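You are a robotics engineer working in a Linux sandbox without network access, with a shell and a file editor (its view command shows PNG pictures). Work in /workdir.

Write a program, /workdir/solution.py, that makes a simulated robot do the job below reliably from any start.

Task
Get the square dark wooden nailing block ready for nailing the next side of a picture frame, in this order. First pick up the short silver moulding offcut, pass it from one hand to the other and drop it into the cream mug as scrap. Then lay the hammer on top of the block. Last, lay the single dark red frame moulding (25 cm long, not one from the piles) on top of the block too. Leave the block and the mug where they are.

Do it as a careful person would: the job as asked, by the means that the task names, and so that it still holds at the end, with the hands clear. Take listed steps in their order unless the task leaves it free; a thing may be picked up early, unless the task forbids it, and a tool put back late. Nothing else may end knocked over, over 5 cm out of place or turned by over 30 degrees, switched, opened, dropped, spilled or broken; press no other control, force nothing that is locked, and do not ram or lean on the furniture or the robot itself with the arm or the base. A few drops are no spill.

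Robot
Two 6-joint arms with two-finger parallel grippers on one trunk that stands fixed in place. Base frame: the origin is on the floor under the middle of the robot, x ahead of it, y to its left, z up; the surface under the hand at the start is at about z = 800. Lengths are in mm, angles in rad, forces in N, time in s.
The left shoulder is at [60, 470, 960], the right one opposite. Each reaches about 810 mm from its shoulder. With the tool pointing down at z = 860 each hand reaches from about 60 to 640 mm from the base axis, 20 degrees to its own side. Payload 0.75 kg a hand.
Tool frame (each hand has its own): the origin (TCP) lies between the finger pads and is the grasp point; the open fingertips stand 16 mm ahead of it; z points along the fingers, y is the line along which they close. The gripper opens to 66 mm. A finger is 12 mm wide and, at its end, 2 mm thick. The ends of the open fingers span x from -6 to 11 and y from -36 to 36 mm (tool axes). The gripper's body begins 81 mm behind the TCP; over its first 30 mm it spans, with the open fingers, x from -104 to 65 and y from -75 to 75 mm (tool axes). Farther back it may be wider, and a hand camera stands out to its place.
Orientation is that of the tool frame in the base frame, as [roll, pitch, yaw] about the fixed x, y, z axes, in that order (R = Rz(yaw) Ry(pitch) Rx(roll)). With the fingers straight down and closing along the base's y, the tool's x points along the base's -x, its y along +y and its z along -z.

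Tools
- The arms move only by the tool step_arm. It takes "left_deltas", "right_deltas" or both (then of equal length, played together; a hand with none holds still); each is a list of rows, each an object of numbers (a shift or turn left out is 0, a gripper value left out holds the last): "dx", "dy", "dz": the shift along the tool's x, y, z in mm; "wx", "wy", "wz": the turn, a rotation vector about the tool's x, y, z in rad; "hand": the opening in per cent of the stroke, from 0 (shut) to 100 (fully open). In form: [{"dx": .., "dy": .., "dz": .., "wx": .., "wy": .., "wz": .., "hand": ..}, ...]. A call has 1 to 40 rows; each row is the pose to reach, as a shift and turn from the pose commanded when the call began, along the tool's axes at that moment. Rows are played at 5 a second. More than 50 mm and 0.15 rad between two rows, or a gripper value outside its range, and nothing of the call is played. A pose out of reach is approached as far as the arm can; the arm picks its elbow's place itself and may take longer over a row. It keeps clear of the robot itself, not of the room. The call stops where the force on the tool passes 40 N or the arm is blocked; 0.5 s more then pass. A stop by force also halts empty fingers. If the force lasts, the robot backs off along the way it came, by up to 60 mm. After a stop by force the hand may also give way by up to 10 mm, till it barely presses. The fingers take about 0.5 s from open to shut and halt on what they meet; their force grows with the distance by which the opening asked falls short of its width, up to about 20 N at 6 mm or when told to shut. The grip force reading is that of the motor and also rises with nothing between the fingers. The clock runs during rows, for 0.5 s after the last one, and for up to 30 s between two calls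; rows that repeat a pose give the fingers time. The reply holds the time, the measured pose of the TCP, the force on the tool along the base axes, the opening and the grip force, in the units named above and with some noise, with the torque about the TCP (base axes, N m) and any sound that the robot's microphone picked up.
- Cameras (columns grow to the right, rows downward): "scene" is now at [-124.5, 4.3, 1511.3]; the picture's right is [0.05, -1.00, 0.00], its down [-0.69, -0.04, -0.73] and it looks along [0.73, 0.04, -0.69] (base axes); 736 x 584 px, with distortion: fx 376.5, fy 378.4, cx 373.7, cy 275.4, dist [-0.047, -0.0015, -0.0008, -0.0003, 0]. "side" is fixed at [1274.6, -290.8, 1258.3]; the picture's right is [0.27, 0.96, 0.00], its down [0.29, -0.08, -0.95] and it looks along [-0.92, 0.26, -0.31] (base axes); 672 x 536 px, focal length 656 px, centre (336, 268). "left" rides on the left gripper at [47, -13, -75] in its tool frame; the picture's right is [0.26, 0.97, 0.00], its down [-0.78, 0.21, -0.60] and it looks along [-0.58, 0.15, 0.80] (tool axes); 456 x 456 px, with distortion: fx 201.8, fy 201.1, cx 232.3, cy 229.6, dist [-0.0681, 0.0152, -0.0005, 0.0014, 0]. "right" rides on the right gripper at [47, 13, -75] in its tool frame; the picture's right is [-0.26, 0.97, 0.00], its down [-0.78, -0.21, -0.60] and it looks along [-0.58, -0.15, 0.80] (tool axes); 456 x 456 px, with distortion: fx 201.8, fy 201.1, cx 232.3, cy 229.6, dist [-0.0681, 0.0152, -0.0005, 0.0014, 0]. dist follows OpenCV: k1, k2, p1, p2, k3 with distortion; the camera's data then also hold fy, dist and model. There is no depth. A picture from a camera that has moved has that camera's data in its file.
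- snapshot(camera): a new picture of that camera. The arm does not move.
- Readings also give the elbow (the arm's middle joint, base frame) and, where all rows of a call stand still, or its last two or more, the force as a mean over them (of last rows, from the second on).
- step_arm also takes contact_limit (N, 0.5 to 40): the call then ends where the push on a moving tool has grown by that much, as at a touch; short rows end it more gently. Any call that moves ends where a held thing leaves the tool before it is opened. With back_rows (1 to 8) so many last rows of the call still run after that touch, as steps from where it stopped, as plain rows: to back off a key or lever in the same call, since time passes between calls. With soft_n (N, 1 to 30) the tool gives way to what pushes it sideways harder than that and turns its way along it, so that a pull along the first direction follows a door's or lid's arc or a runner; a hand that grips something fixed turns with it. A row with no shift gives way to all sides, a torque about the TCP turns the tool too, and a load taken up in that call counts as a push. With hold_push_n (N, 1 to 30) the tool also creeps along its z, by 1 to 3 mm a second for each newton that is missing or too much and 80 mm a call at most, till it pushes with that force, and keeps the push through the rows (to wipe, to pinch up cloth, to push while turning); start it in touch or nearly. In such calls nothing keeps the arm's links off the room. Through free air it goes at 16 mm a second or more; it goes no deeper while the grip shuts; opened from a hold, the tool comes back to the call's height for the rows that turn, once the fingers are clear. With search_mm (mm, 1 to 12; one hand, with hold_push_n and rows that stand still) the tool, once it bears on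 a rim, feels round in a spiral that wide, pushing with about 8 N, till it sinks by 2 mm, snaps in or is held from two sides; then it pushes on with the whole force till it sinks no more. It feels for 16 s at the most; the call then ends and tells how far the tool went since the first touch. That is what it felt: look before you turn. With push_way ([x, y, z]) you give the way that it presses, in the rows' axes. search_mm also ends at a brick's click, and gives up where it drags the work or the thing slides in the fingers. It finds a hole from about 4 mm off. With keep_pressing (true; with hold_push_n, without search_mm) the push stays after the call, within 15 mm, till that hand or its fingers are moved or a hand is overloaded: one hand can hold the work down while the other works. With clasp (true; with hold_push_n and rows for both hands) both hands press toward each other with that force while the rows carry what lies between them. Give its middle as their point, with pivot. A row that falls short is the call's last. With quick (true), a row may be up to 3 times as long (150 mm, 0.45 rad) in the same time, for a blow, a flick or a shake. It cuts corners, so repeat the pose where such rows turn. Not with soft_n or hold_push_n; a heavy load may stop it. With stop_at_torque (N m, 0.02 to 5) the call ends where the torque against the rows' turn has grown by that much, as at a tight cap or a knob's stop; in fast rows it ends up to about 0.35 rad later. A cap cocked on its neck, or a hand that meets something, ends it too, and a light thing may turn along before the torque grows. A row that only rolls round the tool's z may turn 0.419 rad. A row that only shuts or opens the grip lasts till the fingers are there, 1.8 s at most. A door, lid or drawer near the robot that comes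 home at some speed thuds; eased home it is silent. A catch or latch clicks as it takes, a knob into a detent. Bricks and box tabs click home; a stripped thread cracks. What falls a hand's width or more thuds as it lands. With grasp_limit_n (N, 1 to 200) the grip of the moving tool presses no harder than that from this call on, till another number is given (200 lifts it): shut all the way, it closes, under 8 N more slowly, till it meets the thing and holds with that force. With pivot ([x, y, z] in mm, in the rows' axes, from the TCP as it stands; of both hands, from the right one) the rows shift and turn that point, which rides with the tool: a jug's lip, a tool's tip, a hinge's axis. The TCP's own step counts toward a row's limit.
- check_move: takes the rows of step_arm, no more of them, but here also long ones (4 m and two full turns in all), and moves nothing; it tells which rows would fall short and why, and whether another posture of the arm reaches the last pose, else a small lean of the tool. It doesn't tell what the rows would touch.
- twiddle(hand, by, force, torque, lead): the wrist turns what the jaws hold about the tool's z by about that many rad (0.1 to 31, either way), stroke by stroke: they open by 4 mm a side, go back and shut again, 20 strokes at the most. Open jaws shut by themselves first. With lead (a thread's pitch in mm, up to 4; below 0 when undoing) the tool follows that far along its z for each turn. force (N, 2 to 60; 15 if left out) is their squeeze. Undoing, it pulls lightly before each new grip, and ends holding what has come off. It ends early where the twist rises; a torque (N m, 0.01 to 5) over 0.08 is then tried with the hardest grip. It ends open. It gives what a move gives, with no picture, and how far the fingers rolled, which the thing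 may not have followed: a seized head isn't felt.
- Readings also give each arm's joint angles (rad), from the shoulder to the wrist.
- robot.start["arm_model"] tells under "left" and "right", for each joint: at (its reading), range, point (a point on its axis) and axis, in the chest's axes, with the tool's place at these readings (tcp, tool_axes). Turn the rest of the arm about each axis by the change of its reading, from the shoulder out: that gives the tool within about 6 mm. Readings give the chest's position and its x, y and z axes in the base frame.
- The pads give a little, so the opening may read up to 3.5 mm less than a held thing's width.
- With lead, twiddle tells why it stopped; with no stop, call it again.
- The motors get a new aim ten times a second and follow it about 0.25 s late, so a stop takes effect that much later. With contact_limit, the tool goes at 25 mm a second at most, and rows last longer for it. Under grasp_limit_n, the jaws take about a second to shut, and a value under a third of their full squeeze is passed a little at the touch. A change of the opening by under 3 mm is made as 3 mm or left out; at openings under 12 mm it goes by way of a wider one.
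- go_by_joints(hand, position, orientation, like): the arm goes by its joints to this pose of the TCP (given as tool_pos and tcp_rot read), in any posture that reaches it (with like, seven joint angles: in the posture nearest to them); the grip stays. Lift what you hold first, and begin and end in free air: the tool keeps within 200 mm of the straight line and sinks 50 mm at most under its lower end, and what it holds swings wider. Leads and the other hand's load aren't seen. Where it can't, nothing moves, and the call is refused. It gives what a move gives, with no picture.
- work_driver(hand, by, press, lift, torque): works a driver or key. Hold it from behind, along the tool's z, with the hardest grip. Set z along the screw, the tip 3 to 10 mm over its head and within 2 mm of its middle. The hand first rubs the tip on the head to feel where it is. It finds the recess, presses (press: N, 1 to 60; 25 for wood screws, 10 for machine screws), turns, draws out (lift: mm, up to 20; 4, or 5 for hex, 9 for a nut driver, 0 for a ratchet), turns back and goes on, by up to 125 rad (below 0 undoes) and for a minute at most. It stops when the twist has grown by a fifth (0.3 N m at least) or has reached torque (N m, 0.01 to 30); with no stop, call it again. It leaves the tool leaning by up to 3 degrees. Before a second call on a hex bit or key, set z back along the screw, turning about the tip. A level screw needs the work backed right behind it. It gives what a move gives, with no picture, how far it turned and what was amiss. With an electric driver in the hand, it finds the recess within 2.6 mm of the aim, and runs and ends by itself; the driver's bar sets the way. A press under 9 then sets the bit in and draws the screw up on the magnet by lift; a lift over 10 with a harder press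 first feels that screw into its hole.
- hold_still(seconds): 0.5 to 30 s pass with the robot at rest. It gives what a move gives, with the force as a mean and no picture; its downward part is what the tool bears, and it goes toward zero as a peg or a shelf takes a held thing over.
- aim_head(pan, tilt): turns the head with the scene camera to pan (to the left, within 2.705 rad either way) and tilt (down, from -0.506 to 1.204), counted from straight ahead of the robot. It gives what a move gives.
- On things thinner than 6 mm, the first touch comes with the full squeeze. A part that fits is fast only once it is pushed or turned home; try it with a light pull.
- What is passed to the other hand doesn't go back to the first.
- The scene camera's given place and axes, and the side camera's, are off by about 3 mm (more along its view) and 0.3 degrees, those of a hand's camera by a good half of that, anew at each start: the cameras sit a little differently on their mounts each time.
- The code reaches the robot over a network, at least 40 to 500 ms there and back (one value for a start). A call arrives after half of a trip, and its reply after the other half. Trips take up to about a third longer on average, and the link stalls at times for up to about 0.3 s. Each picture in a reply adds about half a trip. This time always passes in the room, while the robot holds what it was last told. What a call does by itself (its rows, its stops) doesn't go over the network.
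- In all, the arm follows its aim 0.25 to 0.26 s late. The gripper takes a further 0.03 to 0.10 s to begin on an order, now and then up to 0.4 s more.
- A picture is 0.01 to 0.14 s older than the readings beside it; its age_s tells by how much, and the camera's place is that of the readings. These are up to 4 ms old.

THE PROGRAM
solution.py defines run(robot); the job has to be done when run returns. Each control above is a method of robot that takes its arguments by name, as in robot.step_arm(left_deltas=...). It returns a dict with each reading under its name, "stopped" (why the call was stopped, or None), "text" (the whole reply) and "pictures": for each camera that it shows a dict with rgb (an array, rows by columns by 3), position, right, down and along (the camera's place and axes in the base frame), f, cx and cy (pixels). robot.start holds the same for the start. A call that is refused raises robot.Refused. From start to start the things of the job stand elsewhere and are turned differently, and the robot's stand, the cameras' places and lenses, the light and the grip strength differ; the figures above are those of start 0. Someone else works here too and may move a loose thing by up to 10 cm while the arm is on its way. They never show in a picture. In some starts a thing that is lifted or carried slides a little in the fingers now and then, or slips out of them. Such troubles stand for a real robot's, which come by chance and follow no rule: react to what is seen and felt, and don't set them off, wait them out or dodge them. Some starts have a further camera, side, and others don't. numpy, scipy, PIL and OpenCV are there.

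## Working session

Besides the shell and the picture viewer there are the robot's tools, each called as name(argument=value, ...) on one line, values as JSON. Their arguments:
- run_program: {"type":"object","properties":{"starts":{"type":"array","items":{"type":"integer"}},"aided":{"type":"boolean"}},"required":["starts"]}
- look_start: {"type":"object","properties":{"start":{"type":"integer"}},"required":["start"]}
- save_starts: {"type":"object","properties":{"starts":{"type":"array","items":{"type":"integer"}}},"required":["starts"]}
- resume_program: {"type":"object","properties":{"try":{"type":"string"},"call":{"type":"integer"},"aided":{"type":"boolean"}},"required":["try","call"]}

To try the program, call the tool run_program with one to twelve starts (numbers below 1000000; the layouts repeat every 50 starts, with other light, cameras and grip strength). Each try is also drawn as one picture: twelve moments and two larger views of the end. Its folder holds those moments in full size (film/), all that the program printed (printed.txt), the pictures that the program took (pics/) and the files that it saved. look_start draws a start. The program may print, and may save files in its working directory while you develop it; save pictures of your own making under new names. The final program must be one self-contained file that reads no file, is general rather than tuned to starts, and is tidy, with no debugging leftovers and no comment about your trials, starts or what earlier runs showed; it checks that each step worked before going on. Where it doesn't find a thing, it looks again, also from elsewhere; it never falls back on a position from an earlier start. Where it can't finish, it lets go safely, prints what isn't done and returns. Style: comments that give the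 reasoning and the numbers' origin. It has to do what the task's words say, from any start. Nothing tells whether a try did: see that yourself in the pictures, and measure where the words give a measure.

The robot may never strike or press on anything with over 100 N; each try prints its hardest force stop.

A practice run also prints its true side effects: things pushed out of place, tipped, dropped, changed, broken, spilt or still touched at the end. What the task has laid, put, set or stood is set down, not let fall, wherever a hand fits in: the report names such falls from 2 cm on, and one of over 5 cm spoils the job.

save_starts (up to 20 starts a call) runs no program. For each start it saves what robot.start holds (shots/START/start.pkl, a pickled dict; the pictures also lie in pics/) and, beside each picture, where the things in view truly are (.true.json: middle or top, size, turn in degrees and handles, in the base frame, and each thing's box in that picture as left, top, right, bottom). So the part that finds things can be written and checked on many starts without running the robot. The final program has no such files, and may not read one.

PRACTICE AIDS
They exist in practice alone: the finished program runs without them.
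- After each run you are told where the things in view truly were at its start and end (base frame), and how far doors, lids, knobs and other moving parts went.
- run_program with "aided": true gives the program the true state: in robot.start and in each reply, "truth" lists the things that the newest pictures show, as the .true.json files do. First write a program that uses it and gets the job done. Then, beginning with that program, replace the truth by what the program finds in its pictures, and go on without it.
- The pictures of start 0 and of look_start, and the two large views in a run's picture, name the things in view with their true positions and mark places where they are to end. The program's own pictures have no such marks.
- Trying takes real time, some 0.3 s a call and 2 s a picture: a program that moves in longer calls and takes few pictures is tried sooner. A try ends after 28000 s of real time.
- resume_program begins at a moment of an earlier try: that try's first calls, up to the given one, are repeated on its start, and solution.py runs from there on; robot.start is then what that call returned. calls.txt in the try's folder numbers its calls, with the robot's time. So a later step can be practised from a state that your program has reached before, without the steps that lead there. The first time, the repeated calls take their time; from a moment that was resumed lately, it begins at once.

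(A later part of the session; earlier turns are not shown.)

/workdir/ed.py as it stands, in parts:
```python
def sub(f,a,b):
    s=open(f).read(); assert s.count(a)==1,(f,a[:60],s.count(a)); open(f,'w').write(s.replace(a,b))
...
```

```bash
cd /workdir && sed -n 780,1090p solution.py
```

```text
    def view(self, camera):
        view = View(self.robot.snapshot(camera=camera)['pictures'][camera])
        for arm in self.arms:
            if camera == arm.side:
                view.hide(finger_parts(arm.width, FINGER_MASK), arm.pose)
            elif camera == 'scene':    # the balls are grown by the error of the readings
                centres, radii = arm.balls(arm.pose, arm.width)
                view.hide_balls(centres, radii + 15)
        return view

    def move(self, goals, step=25.0, opening=None):
        """Moves the arms to their goals at step mm a row.

        Near full stretch friction alone can hold an arm back or read as the 40 N that stop a call; there the move
        is taken up again.
        """
        for _ in range(4):
            trouble = self.play(goals, step, opening)
            if not trouble:
                return
            if max(arm.stretch(arm.pose) for arm in goals) < 560:
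                break
        raise Setback(trouble)

    def play(self, goals, step, opening):
        """Plays the straight ways to the goals; returns what went wrong, if anything.

        Rows count from the measured pose but are added to the commanded one, so what makes up for sag is kept.
        """
        count = max(arm.rows_needed(goal, step) for arm, goal in goals.items())
        paths = {arm: [arm.pose] + arm.path(arm.pose, goal, count) for arm, goal in goals.items()}
        for first in range(0, count, 36):
            deltas = {}
            for arm, path in paths.items():
                here, *ahead = path[first:first + 37]
                rows = [row(here.inv() @ pose, 0 if arm.load else opening) for pose in ahead]
                deltas[arm.side + '_deltas'] = rows + rows[-1:]
            self.call('step_arm', **deltas)
            if self.reading['stopped']:
                return self.reading['stopped']
            if 'would meet' in self.reading['text']:
                return 'an arm would meet the robot'
        if any(np.linalg.norm(arm.pose.p - path[-1].p) > 55 for arm, path in paths.items()):
            return 'an arm fell short'

# ---------------------------------------------------------------------------------------------- planning
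# Choices are ranked by a cost in which 10 is about a mild lean of the tool and 100 is likely trouble.

PITCHES = np.radians(np.arange(0, 41, 5))    # beyond 40 degrees the hand's camera comes down on the thing
CARRY = 50.0    # above the block's top: a hanging hammer head clears it, and what slips has not far to fall


class Grip(namedtuple('Grip', 'along way pitch roll')):
    """Where on a stick's length the pads close, which way the hand heads along it (1 or -1), and how it leans."""

    def tool(self, stick, pose):
        """The tool's pose at the stick, with the lowest corner of the open fingers level with its underside."""
        rest, x = stick.rest(pose), self.way * pose.R[:, 0]
        y = unit(np.cross(UP, x))
        lean = tool_axes(0, self.pitch, self.roll)
        corners = box((PAD_X - 5, PAD_X + 5), np.array([-0.5, 0.5]) * stick.opening, (FINGERTIP,)) @ lean.T
        pads = lean @ (PAD_X, 0, FINGERTIP - 9)
        frame = Pose(pose.apply([self.along, 0, 0]), np.c_[x, y, np.cross(x, y)])
        return frame @ Pose([-pads[0], -pads[1], -rest.height - corners[:, 2].min()], lean)

    def above(self, stick, place):
        """Where the way down onto place begins.

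        A pinch is a weak hinge. Where the hammer's head is behind the fingers it can sag until it hangs, and would
        jam if lowered straight; coming down at a slant from the head's side lays it flat again.
        """
        slant = 45.0 if stick is HAMMER and self.way > 0 else 0.0
        return self.tool(stick, place).shifted(CARRY * UP - slant * place.R[:, 0])

    def cost(self):
        pitch, roll = np.degrees([self.pitch, self.roll])
        return 0.25 * pitch + 0.5 * abs(roll) + 0.06 * roll ** 2


def cheapest(plans):
    return min(plans, key=lambda plan: plan.cost)


def stretch_cost(stretch):
    return 5 * excess(stretch, MAX_STRETCH - 4) + 0.2 * excess(stretch, 560)


def posture_cost(arm, tool):
    """Keeps off a straight elbow, a straight wrist and the stops of the last two joints (2.2 and 3.05 rad)."""
    twist, bend = abs(arm.lean_and_yaw(tool)[3] - arm.azimuth(tool)), arm.wrist_bend(tool)
    return (stretch_cost(arm.stretch(tool)) + 2 * twist + 60 * excess(twist, 2.0)
            + 150 * excess(0.35, bend) + 300 * excess(bend, 2.0))


def tool_cost(bench, arm, stick, tool, opening):
    """Posture and nearness to other things. It is judged 10 mm up, as the fingertips are meant to touch down."""
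    centres, radii = arm.balls(tool.raised(10), opening)
    gaps = (bench.gap_to_mug(centres), 25), (bench.gap_to_block(centres), 8), (bench.gap_to_others(centres, stick), 12)
    return posture_cost(arm, tool.raised(20)) + sum(3 * excess(wanted, (gap - radii).min()) for gap, wanted in gaps)


Pick = namedtuple('Pick', 'cost arm grip')


def pick_options(bench, arm, stick, pitches=PITCHES, behind=0.0):
    """For each way round and pitch, the pick with the best roll; behind sets the pads back."""
    pose = bench.where[stick]
    rolls = np.radians(steps(24 if stick is HAMMER else 16, 4))    # only the handle is round enough for more
    failed = [grip for thing, place, grip in bench.tried if thing is stick and np.linalg.norm(place - pose.p) < 10]
    for way, pitch in product((1, -1), pitches):
        # The more the fingers lean, the farther from the hammer's head they must close.
        along = stick.balance[0] - way * behind + (1 + 15 * pitch) * (stick is HAMMER)
        grips = [Grip(along, way, pitch, roll) for roll in rolls]
        cost, grip = min((grip.cost() + tool_cost(bench, arm, stick, grip.tool(stick, pose), stick.opening), grip)
                         for grip in grips)
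        # What has left the stick lying where it was would likely do so again.
        yield Pick(cost + sum(12 for old in failed if old.way == way and abs(old.pitch - pitch) < 0.1), arm, grip)


def places_on_block(bench, stick, rest):
    """Poses for the stick on the block's top, best first, with their costs.

    Both things are about as long as the top, so they lie side by side: the hammer in the right half, where the
    right hand reaches, and the moulding in the left. Any other place is a last resort, if that half is not free.
    """
    if stick is HAMMER:
        usual = box(steps(70, 5), np.arange(-65, 0, 5), np.arange(0, 360, 5))
    else:
        usual = box(np.arange(-50, -15, 5), np.arange(35, 75, 5), np.r_[steps(15, 5), 180 + steps(15, 5)])
    options = np.vstack([usual, box(steps(70, 10), steps(70, 10), np.arange(0, 360, 15))])
    middles, yaws = options[:, :2], np.radians(options[:, 2:])
    spine = stick.spine @ turn('x', rest.roll).T
    x = middles[:, :1] + np.cos(yaws) * spine[:, 0] - np.sin(yaws) * spine[:, 1]
    y = middles[:, 1:] + np.sin(yaws) * spine[:, 0] + np.cos(yaws) * spine[:, 1]
    inside = np.minimum(x - BLOCK_NEAR, BLOCK_HALF_WIDTH - np.abs(y))
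    middle_inside = np.minimum(middles[:, 0] - BLOCK_NEAR, BLOCK_HALF_WIDTH - np.abs(middles[:, 1]))
    cost = 0.3 * excess(6, inside.min(axis=1)) + 0.6 * excess(55, middle_inside)
    cost[len(usual):] += 60
    if stick is HAMMER:    # the head lies wholly on the top; only the handle's end may bear on the fence
        head = spine[:, 0] < stick.balance[0]
        cost += 3 * excess(6, inside[:, head].min(axis=1)) + 3 * excess(x[:, head].max(axis=1), BLOCK_FENCE - 22)
        cost += 15 * (x.max(axis=1) > BLOCK_FENCE - 17) + 2 * excess(y.max(axis=1), 10)
    else:
        cost += 2 * excess(x.max(axis=1), BLOCK_FENCE - 30)
    block = bench.where[BLOCK]
    gap = bench.gap_to_others(block.apply(np.stack([x, y, 0 * x + 10], -1)), stick).min(axis=1)
    cost += 1.5 * excess(35, gap) + 10 * excess(15, gap)
    best = np.argsort(cost)[:1500]
    places = [block @ Pose([*middles[i], rest.height], turn('z', yaws[i, 0]) @ turn('x', rest.roll)) for i in best]
    return places, cost[best]


Transfer = namedtuple('Transfer', 'cost arm grip release place')


def plan_transfer(bench, arms, stick):
    """Chooses arm, grip and place together, since near full reach one lean has to serve both ends."""
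    rest = stick.rest(bench.where[stick])
    places, place_costs = places_on_block(bench, stick, rest)
    origins, axes = np.array([place.p for place in places]), np.array([place.R for place in places])
    plans = []
    for arm in arms:
        for pick_cost, _, grip in pick_options(bench, arm, stick):
            # A roll that only the pick needs can be given up: the thing then rocks level as it is set down.
            for roll in {grip.roll, grip.roll / 2, 0.0}:
                release = grip._replace(roll=roll)
                tool = places[0].inv() @ release.tool(stick, places[0]).raised(20)
                stretches = np.linalg.norm(origins + axes @ arm.wrist(tool) - arm.shoulder, axis=1)
                for i in np.argsort(place_costs + stretch_cost(stretches))[:5]:
                    cost = tool_cost(bench, arm, stick, release.tool(stick, places[i]), rest.width + 18)
                    centres, radii = arm.balls(release.above(stick, places[i]), rest.width)
                    cost += 3 * excess(20, (bench.gap_to_mug(centres) - radii).min())
                    cost += pick_cost + place_costs[i] + 40 * abs(grip.roll - roll)
                    plans.append(Transfer(cost, arm, grip, release, places[i]))
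    return cheapest(plans)


Hold = namedtuple('Hold', 'tool opening press')    # press: how far the tool is aimed below what it touches


def hold_for_pull(bench, arm, stick, grip):
    """How to take hold of a stick that has to be drawn closer over the table; None if the grip will do as it is."""
    pose = bench.where[stick]
    if not is_flat_on_table(pose):
        return None
    tool = grip._replace(roll=np.clip(grip.roll, -0.2, 0.2)).tool(stick, pose)    # leaning more, a hand holds badly
    if arm.stretch(tool) < MAX_STRETCH:
        # Hard by the block no finger fits in beside it, so the shut fingertips bear on its top.
        centres, radii = arm.balls(tool, stick.opening)
        cramped = (bench.gap_to_block(centres) < radii).any()
        return Hold(tool.raised(2 * stick.rest(pose).height), 0, 4) if cramped else None
    # Far out, it is gripped wherever that can be done, or else hooked with shut fingers. A hook needs room beside
    # the stick, and far from its balance it would only turn it.
    holds = [(30 * abs(roll) + 0.05 * abs(along), Grip(along, way, PITCHES[-1], roll).tool(stick, pose), stick.opening)
             for along, way, roll in product(steps(stick.half - 35, 20), (1, -1), np.radians(steps(24, 8)))
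             if stick is not HAMMER or along > stick.balance[0]]
    spine, balance = pose.apply(stick.spine), pose.apply(stick.balance)
    hook = tool_axes(arm.bearing(balance), PITCHES[-1])
    tips = (spine + 32 * heading(arm.bearing(balance))) * (1, 1, 0) + (TABLE + 5) * UP
    holds += [(20 + 0.5 * np.linalg.norm(tip - balance), Pose(tip, hook).backed(FINGERTIP), 0)
              for tip in tips[cKDTree(spine).query(tips)[0] > 20]]
    _, tool, opening = min(holds, key=lambda hold: hold[0] + tool_cost(bench, arm, stick, *hold[1:]))
    return Hold(tool, opening, 0)


def plan_drag(bench, arm, stick, hold):
    """The shift, roughly toward the shoulder, that brings the stick within easy reach and past the other things."""
    spine, balance = bench.where[stick].apply(stick.spine), bench.where[stick].apply(stick.balance)

    def cost(drag):
        swept = np.vstack([spine + share * drag for share in (0.33, 0.67, 1)])
        gaps = bench.gap_to_mug(swept), bench.gap_to_block(swept), bench.gap_to_others(swept, stick)
        far = excess(np.linalg.norm((balance + drag - arm.shoulder)[:2]), 540)
        return (tool_cost(bench, arm, stick, hold.tool.shifted(drag), hold.opening) + 0.3 * far
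                + sum(2 * excess(30, gap.min()) for gap in gaps))

    return min((-length * heading(arm.bearing(balance) + swerve)
                for swerve, length in product(steps(0.6, 0.3), (70, 100, 130))), key=cost)

# --------------------------------------------------------------------------------------------------- job

TRIES = 8
# The giving fingers close behind the offcut's middle, yet on its 40 mm long lip; the taking fingers come over
# the other end and keep their tips some 15 mm clear of them.
GIVER_BEHIND, TAKER_AHEAD = 13.0, 26.0


class Job:
    def __init__(self, robot):
        self.bench = Bench()
        self.rig = Rig(robot, self.bench)
        self.found = None    # what the last survey found; None once the hands have been at work since
        self.first_view = self.first_places = None    # the first scene picture, and where the things were in it
        self.empty_mug = None    # the colours of its inside
        self.passed = self.scrapped = False
        self.delivered = set()    # what a hand has let go of, on purpose, where it belongs

    # ---- looking

    def survey(self):
        """Finds everything in the scene picture, with the hands out of the way."""
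        self.withdraw()
        self.rig.call('aim_head', pan=0.0, tilt=0.8)
        view, found = self.rig.view('scene'), set()
        if self.first_view:
            view.compare(self.first_view, self.first_places)
        for shape in (BLOCK, MUG):
            if not self.bench.locate(view, shape):
                self.look_around(shape, [] if shape is BLOCK else [BLOCK])
            if shape is MUG and self.passed and self.bench.locate_across_mug(view):
                found.add(OFFCUT)
            self.bench.mask(view, shape)
        if self.first_view:
            view.compare_block(self.first_view, self.first_places[BLOCK], self.bench.where[BLOCK])
        self.scrapped = self.mug_has_changed(view) and OFFCUT not in found
        if self.scrapped:
            self.bench.where.pop(OFFCUT, None)
        for stick in (MOULDING, HAMMER) if self.scrapped or OFFCUT in found else STICKS:
            if self.bench.locate(view, stick):
                self.bench.mask(view, stick)
                found.add(stick)
        self.found = found
        if not self.first_view and len(found) == len(STICKS):
            self.first_view, self.first_places = view, dict(self.bench.where)

    def mug_has_changed(self, view):
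        """The offcut and its shadow change most of what shows of the mug's inside; grain changes next to none."""
        mouth = box(steps(30, 2), steps(30, 2), (0,))
        inside = view.colours(self.bench.where[MUG].apply(mouth[np.linalg.norm(mouth, axis=1) < 30]))
        if not self.passed:
            self.empty_mug = inside
        return np.mean(np.abs(inside - self.empty_mug).max(axis=1) > 0.12) > 0.25

    def other_views(self):
        """Views from elsewhere, each with the region to search: the head turned, then each hand from above."""
        self.rig.move({arm: arm.park.shifted((-100, 60 * arm.outward, 30)) for arm in self.rig.arms})
        for pan in (0.3, -0.3):
            self.rig.call('aim_head', pan=pan, tilt=0.9)
            yield self.rig.view('scene'), WORK_AREA
        for arm, x in product(self.rig.arms, (300, 420, 540)):
            self.rig.move({other: other.park for other in self.rig.arms} |
                          {arm: Pose([x, 250 * arm.outward, 1020], tool_axes(0))})
            yield self.rig.view(arm.side), (arm.pose.p + (40, 0, 0), (160, 280))

    def look_around(self, shape, known):
        """Looks for the shape from elsewhere, taking none of the known things for it."""
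        for view, region in self.other_views():
            for other in known:
                self.bench.mask(view, other)
            if self.bench.locate(view, shape, region):
                return self.withdraw()
        raise Lost(f'the {shape.name} is nowhere to be seen')

    def look_at_stick(self, arm, stick, pose):
        """The stick's pose as the hand's camera has it, that is, with the error of this hand's readings."""
        view, pivot, across = self.rig.view(arm.side), pose.apply(stick.balance), heading(pose.yaw + np.pi / 2)
        if not is_flat_on_table(pose):
            view.mark_block_roughly(self.bench.where[BLOCK])
        fits = []
        for rest in stick.rests:
            # The hand leans by some degrees from its reading, which shows as a slope of the stick.
            poses = [stick.rolled(pose, rest).turned(turn('z', yaw) @ spin(slope * across), pivot)
                     for yaw in steps(0.3, 0.07) for slope in steps(0.08, 0.08)]
            for found in view.search(stick, poses, box(steps(45, 5), steps(45, 5), (0,)), 4, keep=5):
                fit = view.refine(stick, found, (8, 8, 4, 0.05, 0.05, 0.1), 7, stick.balance)
                # Long edges fit as well anywhere along their length, so the nearer of two like fits is taken.
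                away = np.linalg.norm(fit.pose.apply(stick.balance) - pivot)
                fits.append(fit._replace(score=fit.score - 0.002 * away - 0.1 * (rest is not stick.rest(pose))))
        fit = best_of(fits)
        in_the_open = is_flat_on_table(pose) and self.bench.gap_to_block(pose.apply(stick.spine)).min() > 35
```

```bash
cd /workdir && sed -n 1090,1410p solution.py
```

```text
        in_the_open = is_flat_on_table(pose) and self.bench.gap_to_block(pose.apply(stick.spine)).min() > 35
        if fit.seen < 0.25 or fit.quality < (0.6 if in_the_open else 0.42):    # it shows poorly against the block
            raise Setback(f'the {stick.name} is not where it was seen')
        # Height and slope are better known from what it rests on than from one picture.
        shift = (fit.pose.apply(stick.balance) - pivot) * (1, 1, 0)
        return stick.rolled(pose, stick.rest(fit.pose)).turned(turn('z', fit.pose.yaw - pose.yaw), pivot).shifted(shift)

    def look_at_offer(self, giver, taker, hand, span):
        """The giving hand's pose as the taking hand sees it within span of hand, or None.

        The offcut itself is no mark to go by: end-on it is small, and it may mirror the table or the lamp.
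        """
        view, axes, shape = self.rig.view(taker.side), taker.pose.R, hand_shape(giver.width)
        view.hide([box((-60, 60), (-200, 200), (-105, -200))], hand)    # the wrist, which is not in the model
        view.hide(OFFCUT.parts, hand @ giver.held)
        # From this side a turn about the base's x hardly shows, so that one is left as read.
        tilts = box((0,), steps(0.11, 0.11), steps(0.11, 0.11))
        poses = [Pose(hand.p, spin(axes @ tilt) @ giver.pose.R) for tilt in tilts]
        fit = best_of(view.refine(shape, found, (15, 15, 15, 0.01, 0.1, 0.1), 4) for found in
                      view.search(shape, poses, box(steps(span, 3), steps(span, 3), (0,)) @ axes.T, 3))
        # The readings of the two hands disagree by up to 25 mm.
        return fit.pose if fit.quality > 0.65 and np.linalg.norm(fit.pose.p - giver.pose.p) < 45 else None

    def look_at_load(self, arm):
        """Corrects the offcut's pose in the hand, where it can only have slid and swung."""
        view, pads = self.rig.view(arm.side), np.array([PAD_X, 0, FINGERTIP / 2])
        view.pose = arm.pose.inv() @ view.pose    # for the fit, the tool's frame is the base
        poses = [arm.held.turned(turn('y', swing), pads) for swing in steps(0.35, 0.05)]
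        fits = [view.refine(HELD_OFFCUT, found, (4, 1, 4, 0.03, 0.1, 0.03), 3, found.inv().apply(pads)) for found in
                [arm.held] + view.search(HELD_OFFCUT, poses, box(steps(12, 2), (0,), steps(12, 4)), 1.5, keep=8)]
        ends = [(-OFFCUT.half, 0, 0), (OFFCUT.half, 0, 0)]
        slides = [np.linalg.norm(fit.pose.apply(ends) - arm.held.apply(ends)) for fit in fits]
        fit = best_of(fit._replace(score=fit.score - 0.003 * slide) for fit, slide in zip(fits, slides))
        if fit.seen > 0.3 and fit.quality > 0.75:
            arm.held = fit.pose

    def look_at_mug(self, arm):
        """Notes the mug's place as the hand's camera has it; returns whether it shows."""
        view, mug = self.rig.view(arm.side), self.bench.where[MUG]
        view.hide([box((-54, 54), (-18, 18), (-12, 12))], arm.pose @ arm.held)
        fits = [view.refine(MUG, found, (8, 8, 4, 0.04, 0.04, 0.01), 5)
                for found in view.search(MUG, [mug], box(steps(130, 2.5), steps(130, 2.5), (0,)), 2, keep=4)]
        # Fingers and load may hide most of the rim. A short arc will do, but only where the mug is expected.
        fits = [fit for fit in fits
                if fit.quality > 0.8 and fit.seen > (0.1 if np.linalg.norm(fit.pose.p - mug.p) < 25 else 0.3)]
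        if fits:
            self.bench.where[MUG] = flat([*best_of(fits).pose.p[:2], MUG_RIM], 0)
        return bool(fits)

    # ---- handling

    def withdraw(self):
        """Puts back what a hand still holds, then takes both hands up and aside."""
        for arm in self.rig.arms:
            if arm.load:
                origin, arm.origin = arm.origin, None    # if the way back fails, the next try sets it down on the spot
                if origin:
                    arm.move(arm.pose.raised(80), 12)    # out of the mug, or off the block
                    self.carry(arm, Pose([*origin.p[:2], arm.pose.p[2]], origin.R))
                arm.sink(arm.pose.raised(TABLE - arm.pose.p[2]))
                self.bench.where[arm.load] = arm.pose @ arm.held
            if arm.width < 35:
                arm.release()
        low = [arm for arm in self.rig.arms if arm.pose.p[2] < MUG_RIM + 60]
        if low:    # together, as they may be close to each other
            rise = MUG_RIM + 70 - min(arm.pose.p[2] for arm in low)
            self.rig.move({arm: arm.pose.raised(rise) for arm in low}, 14)
        self.rig.move({arm: arm.park for arm in self.rig.arms}, opening=STROKE)

    def come_down(self, arm, stick, tool_at, heights, opening):
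        """Lowers the hand toward tool_at(pose), looking at each height, since the stick may be moved meanwhile.

        Returns the stick's pose as the hand sees it.
        """
        pose = self.bench.where[stick]
        arm.check_reach(tool_at(pose))
        for height in heights:
            first, above = height == heights[0], tool_at(pose).raised(height)
            arm.move(above, 25 if first else 12, opening)
            if height < 50:
                arm.settle(above)
            last, pose = pose, self.look_at_stick(arm, stick, pose)
            along, across, _ = flat(last.apply(stick.balance), last.yaw).inv().apply(pose.apply(stick.balance))
            if abs(along) > 40 or abs(across) > (30 if first else 15):    # more than the hand's error explains
                raise Setback(f'the {stick.name} has been moved')
            if stick is MOULDING:    # the hand sees only its far end, ever more aslant, so the survey is as good
                pose = pose.shifted(-(0.5 if first else 1) * along * last.R[:, 0])
        return pose

    def pick(self, arm, stick, grip):
        self.bench.tried.append((stick, self.bench.where[stick].p, grip))
        heights = (140, 70, 35) if stick is HAMMER else (140, 65, 25, 8)    # lower, the fingers hide the hammer's head
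        pose = self.come_down(arm, stick, lambda pose: grip.tool(stick, pose), heights, stick.opening)
        tool = grip.tool(stick, pose)
        arm.settle(tool.raised(8))
        # Under what leans or lies across the mug, there is nothing to touch.
        floor = tool.raised(-20 if is_level(pose) and pose.p[2] < MUG_RIM else -5)
        arm.sink(floor)
        self.bench.carried.add(stick)
        if abs(grip.roll) > 0.1:    # closing lifts the lower tip of a rolled hand, so the hand follows it down
            arm.fingers(stick.rest(pose).width + 7)
            arm.sink(floor)
        arm.fingers(0)
        rest = min([stick.rest(pose)] + stick.rests, key=lambda rest: abs(rest.width - arm.width))
        if not arm.grips(rest.width):
            raise Setback(f'the fingers did not close on the {stick.name} as planned')
        # Closing centres the stick between the pads; only along its length does the hand's true place count.
        slide = (arm.pose.p - tool.p) @ pose.R[:, 0] * pose.R[:, 0]
        arm.take_load(stick, tool.shifted(slide).inv() @ stick.rolled(pose, rest))
        lowest = pose.apply(stick.spine)[:, 2].min() - 4
        lifted = arm.pose.raised(max(BLOCK_TOP + CARRY - lowest, 30))
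        arm.move(lifted, 10)
        arm.settle(lifted)

    def hand_over(self, giver, taker):
        """Offers the offcut over the free table before the block, its free end sloping up toward the taker."""
        for sideways in (40, 0, 80):    # another try gets another background
            offer = Pose(self.bench.where[BLOCK].p + (-215, sideways * giver.outward, 65),
                         tool_axes(-giver.outward * np.pi / 2, np.radians(50)))
            giver.move(offer)
            giver.settle(offer)
            held = self.take_over(giver, taker)
            if held:
                giver.release(20)
                self.passed = True
                taker.take_load(OFFCUT, held)
                giver.move(giver.pose.backed(70), 12)
                return
            taker.release(30)
            taker.move(taker.pose.backed(110), 12)
        giver.move(Pose(offer.p, tool_axes(offer.yaw + np.pi)))
        raise Setback('the hands did not meet')

    def take_over(self, giver, taker):
        """Brings the taker end-on over the offcut and shuts it; gives the offcut's pose in it, or None."""
        hand, offcut = giver.pose, giver.pose @ giver.held
        free_end, on_edge = -np.sign(giver.held.R[0, 0]), giver.load_width < 23
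        # The taker closes crosswise to the giver. On a mitred end, its pads keep toward the long outer face.
        width = FACE_UP.width if on_edge else ON_EDGE.width
        anchor = np.array([free_end * TAKER_AHEAD, 0 if on_edge else -4, 0])
        z = -free_end * offcut.R[:, 0]
        y = unit(np.cross(z, (-1, 0, 0)))    # its camera is toward the robot, where it has room and sees the table
        axes = np.c_[np.cross(y, z), y, z]

        def tool():
            return Pose((hand @ giver.held).apply(anchor) - PAD_X * axes[:, 0], axes)

        taker.move(tool().backed(140), opening=STROKE)
        for distance, span in ((75, 36), (45, 24), (15, 12)):
            taker.move(tool().backed(distance), 12)
            taker.settle(tool().backed(distance))
            seen = self.look_at_offer(giver, taker, hand, span)
            if seen is None and distance == 45:
                return None
            hand = seen or hand
            taker.settle(tool().backed(distance))
        taker.move(tool(), 8)
        taker.settle(tool())
        taker.fingers(0)
        turns = axes.T @ offcut.R
        return Pose((PAD_X, 0, 0) - turns @ anchor, turns) if taker.grips(width) else None

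    def drop_into_mug(self, arm):
        """Hangs the offcut straight down, dips it most of the way into the mug and lets go."""
        def over_mug(yaw, height):
            lead = arm.held.R[:, 0] * np.sign(arm.held.R[2, 0])
            axes = tool_axes(yaw, np.arctan2(lead[0], lead[2]))
            # The mitre's tip goes in first, so the aim is shifted a little toward it.
            tip = arm.held.apply([0, -3, 0]) + OFFCUT.half * lead
            return Pose(self.bench.where[MUG].p + height * UP - axes @ tip, axes)

        def on_the_spot(yaw):
            return Pose([*arm.pose.p[:2], over_mug(yaw, 35).p[2]], over_mug(yaw, 35).R)

        for attempt in range(3):
            self.look_at_load(arm)    # away from the mug, against whose inside it hardly shows
            yaw = min(steps(np.pi, 0.1),
                      key=lambda yaw: posture_cost(arm, over_mug(yaw, 30)) + posture_cost(arm, on_the_spot(yaw)))
            aside = on_the_spot(yaw)
            arm.move(aside, 14)
            arm.move(over_mug(yaw, 25 + 30 * attempt))    # from higher up, the camera sees more
            before = self.bench.where[MUG]
            if self.look_at_mug(arm):
                arm.move(over_mug(yaw, 25), 14)
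                arm.settle(over_mug(yaw, 25))
                if np.linalg.norm(self.bench.where[MUG].p - before.p) > 10 and self.look_at_mug(arm):
                    arm.settle(over_mug(yaw, 25))
                arm.sink(over_mug(yaw, -65), 20)
                if arm.pose.p[2] < over_mug(yaw, -40).p[2]:    # otherwise it has met the rim
                    arm.release(16)
                    self.delivered.add(OFFCUT)
                    arm.move(arm.pose.raised(90), 12)
                    return
                arm.move(over_mug(yaw, 45), 12)
            arm.move(aside)
        raise Setback('the offcut did not go into the mug')

    def scrap_offcut(self):
        mug = self.bench.where[MUG]
        taker, giver = sorted(self.rig.arms, key=lambda arm: np.linalg.norm(arm.shoulder - mug.p))
        # It does not go back to the first hand. Picked up again at a slant, it can still be hung into the mug.
        arm, pitches = (taker, PITCHES[-3:]) if self.passed else (giver, PITCHES)
        plan = self.plan_within_reach(
            OFFCUT, lambda: cheapest(pick_options(self.bench, arm, OFFCUT, pitches, GIVER_BEHIND)))
        self.pick(arm, OFFCUT, plan.grip)
        if not self.passed:
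            self.hand_over(giver, taker)
            giver.move(giver.park, opening=STROKE)
        self.drop_into_mug(taker)

    def carry(self, arm, goal):
        """Takes the load straight to goal, or over the top if the hand or the load would come near the mug."""
        def gap(tool):
            centres, radii = arm.balls(tool, arm.width)
            spine = (tool @ arm.held).apply(arm.load.spine)
            return min((self.bench.gap_to_mug(centres) - radii).min(), self.bench.gap_to_mug(spine).min() - 9)

        if min(map(gap, arm.path(arm.pose, goal, 20))) < min(20, gap(arm.pose) - 2, gap(goal) - 2):
            detour = MUG_RIM + 35 - BLOCK_TOP - CARRY
            arm.move(arm.pose.raised(detour), 12)
            arm.move(goal.raised(detour), 18)
        arm.move(goal, 18)

    def pull_closer(self, arm, stick, hold):
        planned, drag = self.bench.where[stick], plan_drag(self.bench, arm, stick, hold)

        def tool_at(pose):
            moved = (pose.p - planned.p) * (1, 1, 0)
            return hold.tool.turned(turn('z', pose.yaw - planned.yaw), planned.p).shifted(moved)

        tool = tool_at(self.come_down(arm, stick, tool_at, (140, 60), hold.opening))
        arm.move(tool.raised(25), 12)
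        arm.settle(tool.raised(25))
        arm.sink(tool.raised(-20))
        arm.fingers(0)
        arm.move(arm.pose.shifted(drag).raised(-hold.press), 10)
        arm.fingers(hold.opening)
        arm.move(arm.pose.backed(-8).raised(70), 12)

    def plan_within_reach(self, stick, planner):
        """Plans a pick, after drawing the stick closer if it cannot be picked well where it lies."""
        for pulls_left in (2, 1, 0):
            plan = planner()
            hold = pulls_left and hold_for_pull(self.bench, plan.arm, stick, plan.grip)
            if not hold:
                return plan
            self.pull_closer(plan.arm, stick, hold)
            self.survey()
            self.found = None

    def lay_on_block(self, stick):
        _, arm, grip, release, place = self.plan_within_reach(
            stick, lambda: plan_transfer(self.bench, self.rig.arms, stick))
        self.pick(arm, stick, grip)
        self.carry(arm, release.above(stick, place))
        # The block is loose too. Partly hidden, it is less exactly found, so only a clear shift counts.
        block, view = self.bench.where[BLOCK], self.rig.view('scene')
        view.hide(stick.parts, arm.pose @ arm.held)
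        if self.bench.locate(view, BLOCK) and np.linalg.norm(self.bench.where[BLOCK].p - block.p) > 20:
            place = self.bench.where[BLOCK] @ block.inv() @ place
            self.carry(arm, release.above(stick, place))
        arm.settle(release.above(stick, place))
        tool = release.tool(stick, place)
        arm.move(tool.raised(12), 8)
        arm.sink(tool.raised(-20))
        arm.release()
        self.bench.where[stick] = place
        self.delivered.add(stick)
        arm.move(arm.pose.raised(70), 12)

    # ---- the steps, each until it holds

    def is_done(self, stick):
        if self.found is None:
            self.survey()
        if stick is OFFCUT and self.scrapped:
            return True
        if stick not in self.found:
            self.look_around(stick, [BLOCK, MUG, *self.found])
            self.found.add(stick)
        # What has only fallen onto the block is taken up again and set down.
        return stick is not OFFCUT and stick in self.delivered and self.bench.lies_on_block(stick)

    def see_through(self, stick):
        """Returns whether the stick is where it belongs."""
        for tries_left in range(TRIES, -1, -1):
            try:
                if self.is_done(stick):
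                    return True
                if tries_left:
                    self.found = None
                    self.delivered.discard(stick)
                    if stick is OFFCUT:
                        self.scrap_offcut()
                    else:
                        self.lay_on_block(stick)
            except Setback as setback:
                print(f'Setback: {setback}.')
            except Lost as lost:
                print(f'{lost}.'.capitalize())
                if stick in self.delivered:
                    print(f'The {stick.name} was let go of in its place, but no picture confirms that it is there.')
                return stick in self.delivered
        return False


def run(robot):
    job = Job(robot)
    # The hammer comes up once more, as laying the moulding must not have pushed it off.
    todo = [(OFFCUT, 'the offcut from hand to hand and into the mug'), (HAMMER, 'the hammer onto the block'),
            (MOULDING, 'the moulding onto the block'), (HAMMER, 'the last check of the hammer')]
    while todo and job.see_through(todo[0][0]):
        todo.pop(0)
    for _ in range(2):
        try:
            job.withdraw()
            break
        except Setback as setback:
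            print(f'The hands are not clear: {setback}.')
    print('Not done: ' + '; '.join(what for _, what in todo) + '.' if todo else 'Done.')
```

```bash
cd /workdir && cat ed.py && cat build.py && grep -n "disagree by up to\|own edges make\|friction reads as\|make up to 0.45" p/*.py && tail -c 200 p/e_arms.py | cat -A | tail -4 && head -c 200 p/f_plan.py | cat -A | head -3; head -c 200 p/d_bench.py | cat -A | head -3;  head -c 200 p/g_job.py | cat -A | head -3
```

```text
def sub(f,a,b):
    s=open(f).read(); assert s.count(a)==1,(f,a[:60],s.count(a)); open(f,'w').write(s.replace(a,b))
def between(f,a,b,new):
    s=open(f).read(); i=s.index(a); j=s.index(b,i); open(f,'w').write(s[:i]+new+s[j:])
import sys,glob
parts=sorted(glob.glob('p/[a-g]_*.py'))+['p/%s.py'%a for a in sys.argv[1:]]
open('solution.py','w').write(''.join(open(f).read() for f in parts))
compile(open('solution.py').read(),'solution.py','exec')
p/d_bench.py:18:    Light and shadow make up to 0.45 of it; drawer fronts, piles and the table's edge make more.
p/d_bench.py:121:        across = fit.seen > 0.6 and fit.quality > 0.78    # the mug's own edges make up to 0.6
p/e_arms.py:106:        At long reach friction reads as up to 40 N along the arm, which would trip a contact limit, and the tool
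p/g_job.py:112:        # The readings of the two hands disagree by up to 25 mm.
ading['text']:$
                return 'an arm would meet the robot'$
        if any(np.linalg.norm(arm.pose.p - path[-1].p) > 55 for arm, path in paths.items()):$
            return 'an arm fell short'$
$
# ---------------------------------------------------------------------------------------------- planning$
# Choices are ranked by a cost in which 10 is about a mild lean of the tool and 100 is likely$
# ------------------------------------------------------------------------------------------------- bench$
$
$
# --------------------------------------------------------------------------------------------------- job$
$
```

```bash
cd /workdir && python - <<'E'
from ed import *
sub('p/d_bench.py',"    Light and shadow make up to 0.45 of it; drawer fronts, piles and the table's edge make more.\n",
 "    Light and shadow hardly change a hue and keep it under 0.5; drawer fronts, piles and the table's edge do not.\n")
sub('p/d_bench.py',"fit.quality > 0.78    # the mug's own edges make up to 0.6","fit.quality > 0.78    # rim and handle alone can mimic over half an outline")
sub('p/e_arms.py',"""        At long reach friction reads as up to 40 N along the arm, which would trip a contact limit, and the tool
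        may stick for 30 mm of command. Upward, friction reads under 9 N, so a touch is told by that push alone.
""","""        A nearly straight arm magnifies the joints' friction into a large force along itself, which would trip a
        contact limit. Upward the lever is long and friction stays under 10 N, so a touch is told by that push alone.
""")
sub('p/g_job.py',"        # The readings of the two hands disagree by up to 25 mm.\n","        # Each hand is up to 2 cm from its reading; a fit that is farther off than both together is a false one.\n")
s=open('p/e_arms.py').read().rstrip('\n')+'\n\n\n'; open('p/e_arms.py','w').write(s)
s=open('p/f_plan.py').read().rstrip('\n')+'\n\n\n'; open('p/f_plan.py','w').write(s)
s=open('p/g_job.py').read().lstrip('\n'); open('p/g_job.py','w').write(s)
E
python build.py && awk 'length>120' solution.py; grep -n -B3 '^# -----' solution.py | head -50; python -m pyflakes solution.py 2>&1 | head
```

```text
24-    """A thing shows in no view."""
25-
26-
27:# ---------------------------------------------------------------------------------------------- geometry
--
114-    return np.array([radius * heading(a) + z * UP for a in np.linspace(0, 2 * np.pi, count, endpoint=False)])
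115-
116-
117:# ------------------------------------------------------------------------------------------------ things
--
214-    return Shape('hand', finger_parts(opening, FINGER) + [box((-30, 30), (-80, 80), (-81, -131))], (0.3, 0.3, 0.3))
215-
216-
217:# ------------------------------------------------------------------------------------------------ seeing
--
435-    return max(fits, key=lambda fit: fit.score)
436-
437-
438:# ------------------------------------------------------------------------------------------------- bench
--
606-        return pose
607-
608-
609:# -------------------------------------------------------------------------------------------------- arms
--
825-
826-
827-
828:# ---------------------------------------------------------------------------------------------- planning
--
1000-                for swerve, length in product(steps(0.6, 0.3), (70, 100, 130))), key=cost)
1001-
1002-
1003:# --------------------------------------------------------------------------------------------------- job
python3.13: No module named pyflakes
```

```bash
cd /workdir && python - <<'E'
s=open('p/f_plan.py').read().lstrip('\n'); open('p/f_plan.py','w').write(s)
E
python build.py && sed -n 822,830p solution.py && cat u39.py && cat p/z_dev.py | head -60; ls runs | tail -5
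```

```text
                return 'an arm would meet the robot'
        if any(np.linalg.norm(arm.pose.p - path[-1].p) > 55 for arm, path in paths.items()):
            return 'an arm fell short'


# ---------------------------------------------------------------------------------------------- planning
# Choices are ranked by a cost in which 10 is about a mild lean of the tool and 100 is likely trouble.

PITCHES = np.radians(np.arange(0, 41, 5))    # beyond 40 degrees the hand's camera comes down on the thing
# true end margins on the block
from u28 import *
for run,S in surveys(sys.argv[1] if len(sys.argv)>1 else '0[12]*'):
    TR={}
    for n,r in S: TR.update(T(r))
    if 'hammer' not in TR or 'nailinT' not in TR: continue
    b=Bench(); b.where[BLOCK]=B=truepose(BLOCK,TR); h=truepose(HAMMER,TR); m=truepose(MOULDING,TR)
    if h.p[2]<835: continue
    q=B.inv()@h; d=b.depth_on_block
    inner=d(h.apply(box((-89,),(-40,0,40),(0,)))); 
    print('%-13s ham %4.0f %4.0f yaw %4.0f z%.0f t%2d head-inner %s bal %3.0f mid %3.0f'%(run,*q.p[:2],np.degrees(q.yaw),h.p[2],TR['hammer']['tilt']%180 if TR['hammer']['tilt']<170 else 180-TR['hammer']['tilt'],inner.round(),d(h.apply(HAMMER.balance)),d(h.p)), '| red mid %3.0f z%.0f gap %3.0f'%(d(m.p),m.p[2],cKDTree(h.apply(HAMMER.spine)).query(m.apply(MOULDING.spine))[0].min()-15) if m.p[2]>830 else '')

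# ---------------------------------------------------------------- dev only
import pickle, time, sys, builtins
LOG = []; TR = {}
KEY = {'silver offcut': 'silver', 'red moulding': 'twenty', 'hammer': 'hammer', 'mug': 'mug', 'block': 'nailinT'}
def print(*a):
    t = ' '.join(map(str, a)); LOG.append(('print', '', {}, t))
    if not t.startswith('.') or VERBOSE: builtins.print('[%d]' % SPY.n, t[:230])
VERBOSE = False
class Spy:
    def __init__(s, robot):
        s._r = robot; s.start = robot.start; s.Refused = robot.Refused; s.n = 0; s.last = robot.start
        LOG.append(('start', '', {}, robot.start))
    def __getattr__(s, name):
        f = getattr(s._r, name)
        def g(**k):
            r = f(**k); s.n += 1
            fr = sys._getframe(1); st = []
            while fr and len(st) < 8: st.append(fr.f_code.co_name); fr = fr.f_back
            tag = next((n for n in st if n not in ('view', 'call', 'move', 'settle', 'fingers', 'release', 'g', 'w', 'sink', 'play')), '')
            LOG.append((name, tag, k, r))
            if name == 'snapshot':
                r['reading'] = s.last
                for t in r.get('truth', []): TR[t['name'][:6] + ('T' if 'top' in t else '')] = t
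            else: s.last = r
            if r['stopped'] and 'as much as was asked' not in r['text'] or 'out of reach' in r['text'] or 'thud' in r['text']:
                print('!!', tag, [l[:110] for l in r['text'].split('\n') if not l.startswith(('left_', 'right_', 'chest', 'head', 't:', 'left joints', 'right joints'))])
            return r
        return g
def truepose(shape):
    t = TR.get(KEY[shape.name])
    if t is None: return None
    if shape is BLOCK: return flat(t['top'], np.radians(t['yaw'] + 90))
    p = flat(t['centre'], np.radians(t['yaw']))
    return flat([*p.apply([-19, 0, 0])[:2], MUG_RIM], 0) if shape is MUG else Pose(p.apply([0, -3 * (shape is HAMMER), 0]), p.R)
def err(shape, pose):
    t = truepose(shape)
    if t is None or pose is None: return str(pose)
    a = getattr(shape, 'balance', np.zeros(3))
    d = t.inv().apply(pose.apply(a)) - a
    return '%s(%.0f %.0f %.0f y%.0f r%.0f|t%s)' % (shape.name[:3], *d, np.degrees(wrap(pose.yaw - t.yaw)), np.degrees(np.arctan2(pose.R[2, 1], pose.R[2, 2])), TR[KEY[shape.name]].get('tilt'))
LASTFIT = []
_best = best_of
def best_of(fits):
    f = _best(fits); LASTFIT.append('q%.2f/%.1f' % (f.quality, f.seen)); return f
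def hook(cls, name, after):
    f = getattr(cls, name)
    def w(*a, **k):
        del LASTFIT[:]
        try: r = f(*a, **k)
        except Setback: print('.' + name, 'setback', LASTFIT[-2:]); raise
        after(r, *a, **k); return r
    setattr(cls, name, w)
def inhand(tag, job, arm):
    if TR and arm.load:
        job.rig.view(arm.side); print('.' + tag, err(arm.load, arm.pose @ arm.held), 'w', arm.width)
hook(Job, 'survey', lambda r, j: print('.survey', *[err(s, j.bench.where[s]) for s in (BLOCK, MUG, *j.found)], *LASTFIT, 'mug', j.scrapped))
hook(Job, 'look_at_stick', lambda r, j, arm, s, p: print('.look', err(s, r), *LASTFIT))
hook(Job, 'look_at_offer', lambda r, j, g, t, p, sp: (print('.offer', r and np.round(t.pose.R.T @ (r.p - g.pose.p)), *LASTFIT), sp == 36 and inhand('offered', j, g)))
hook(Job, 'look_at_mug', lambda r, j, arm: print('.mug', r, err(MUG, j.bench.where[MUG]), err(OFFCUT, arm.pose @ arm.held), *LASTFIT))
024_start115
024_start117
024_start119
024_start122
024_start124
```

```bash
cd /workdir && cp -r p old/p_025 && python build.py && md5sum solution.py
```

```text
10eaed63fb9a028bdcd2883a4d1ec9ff  solution.py
```

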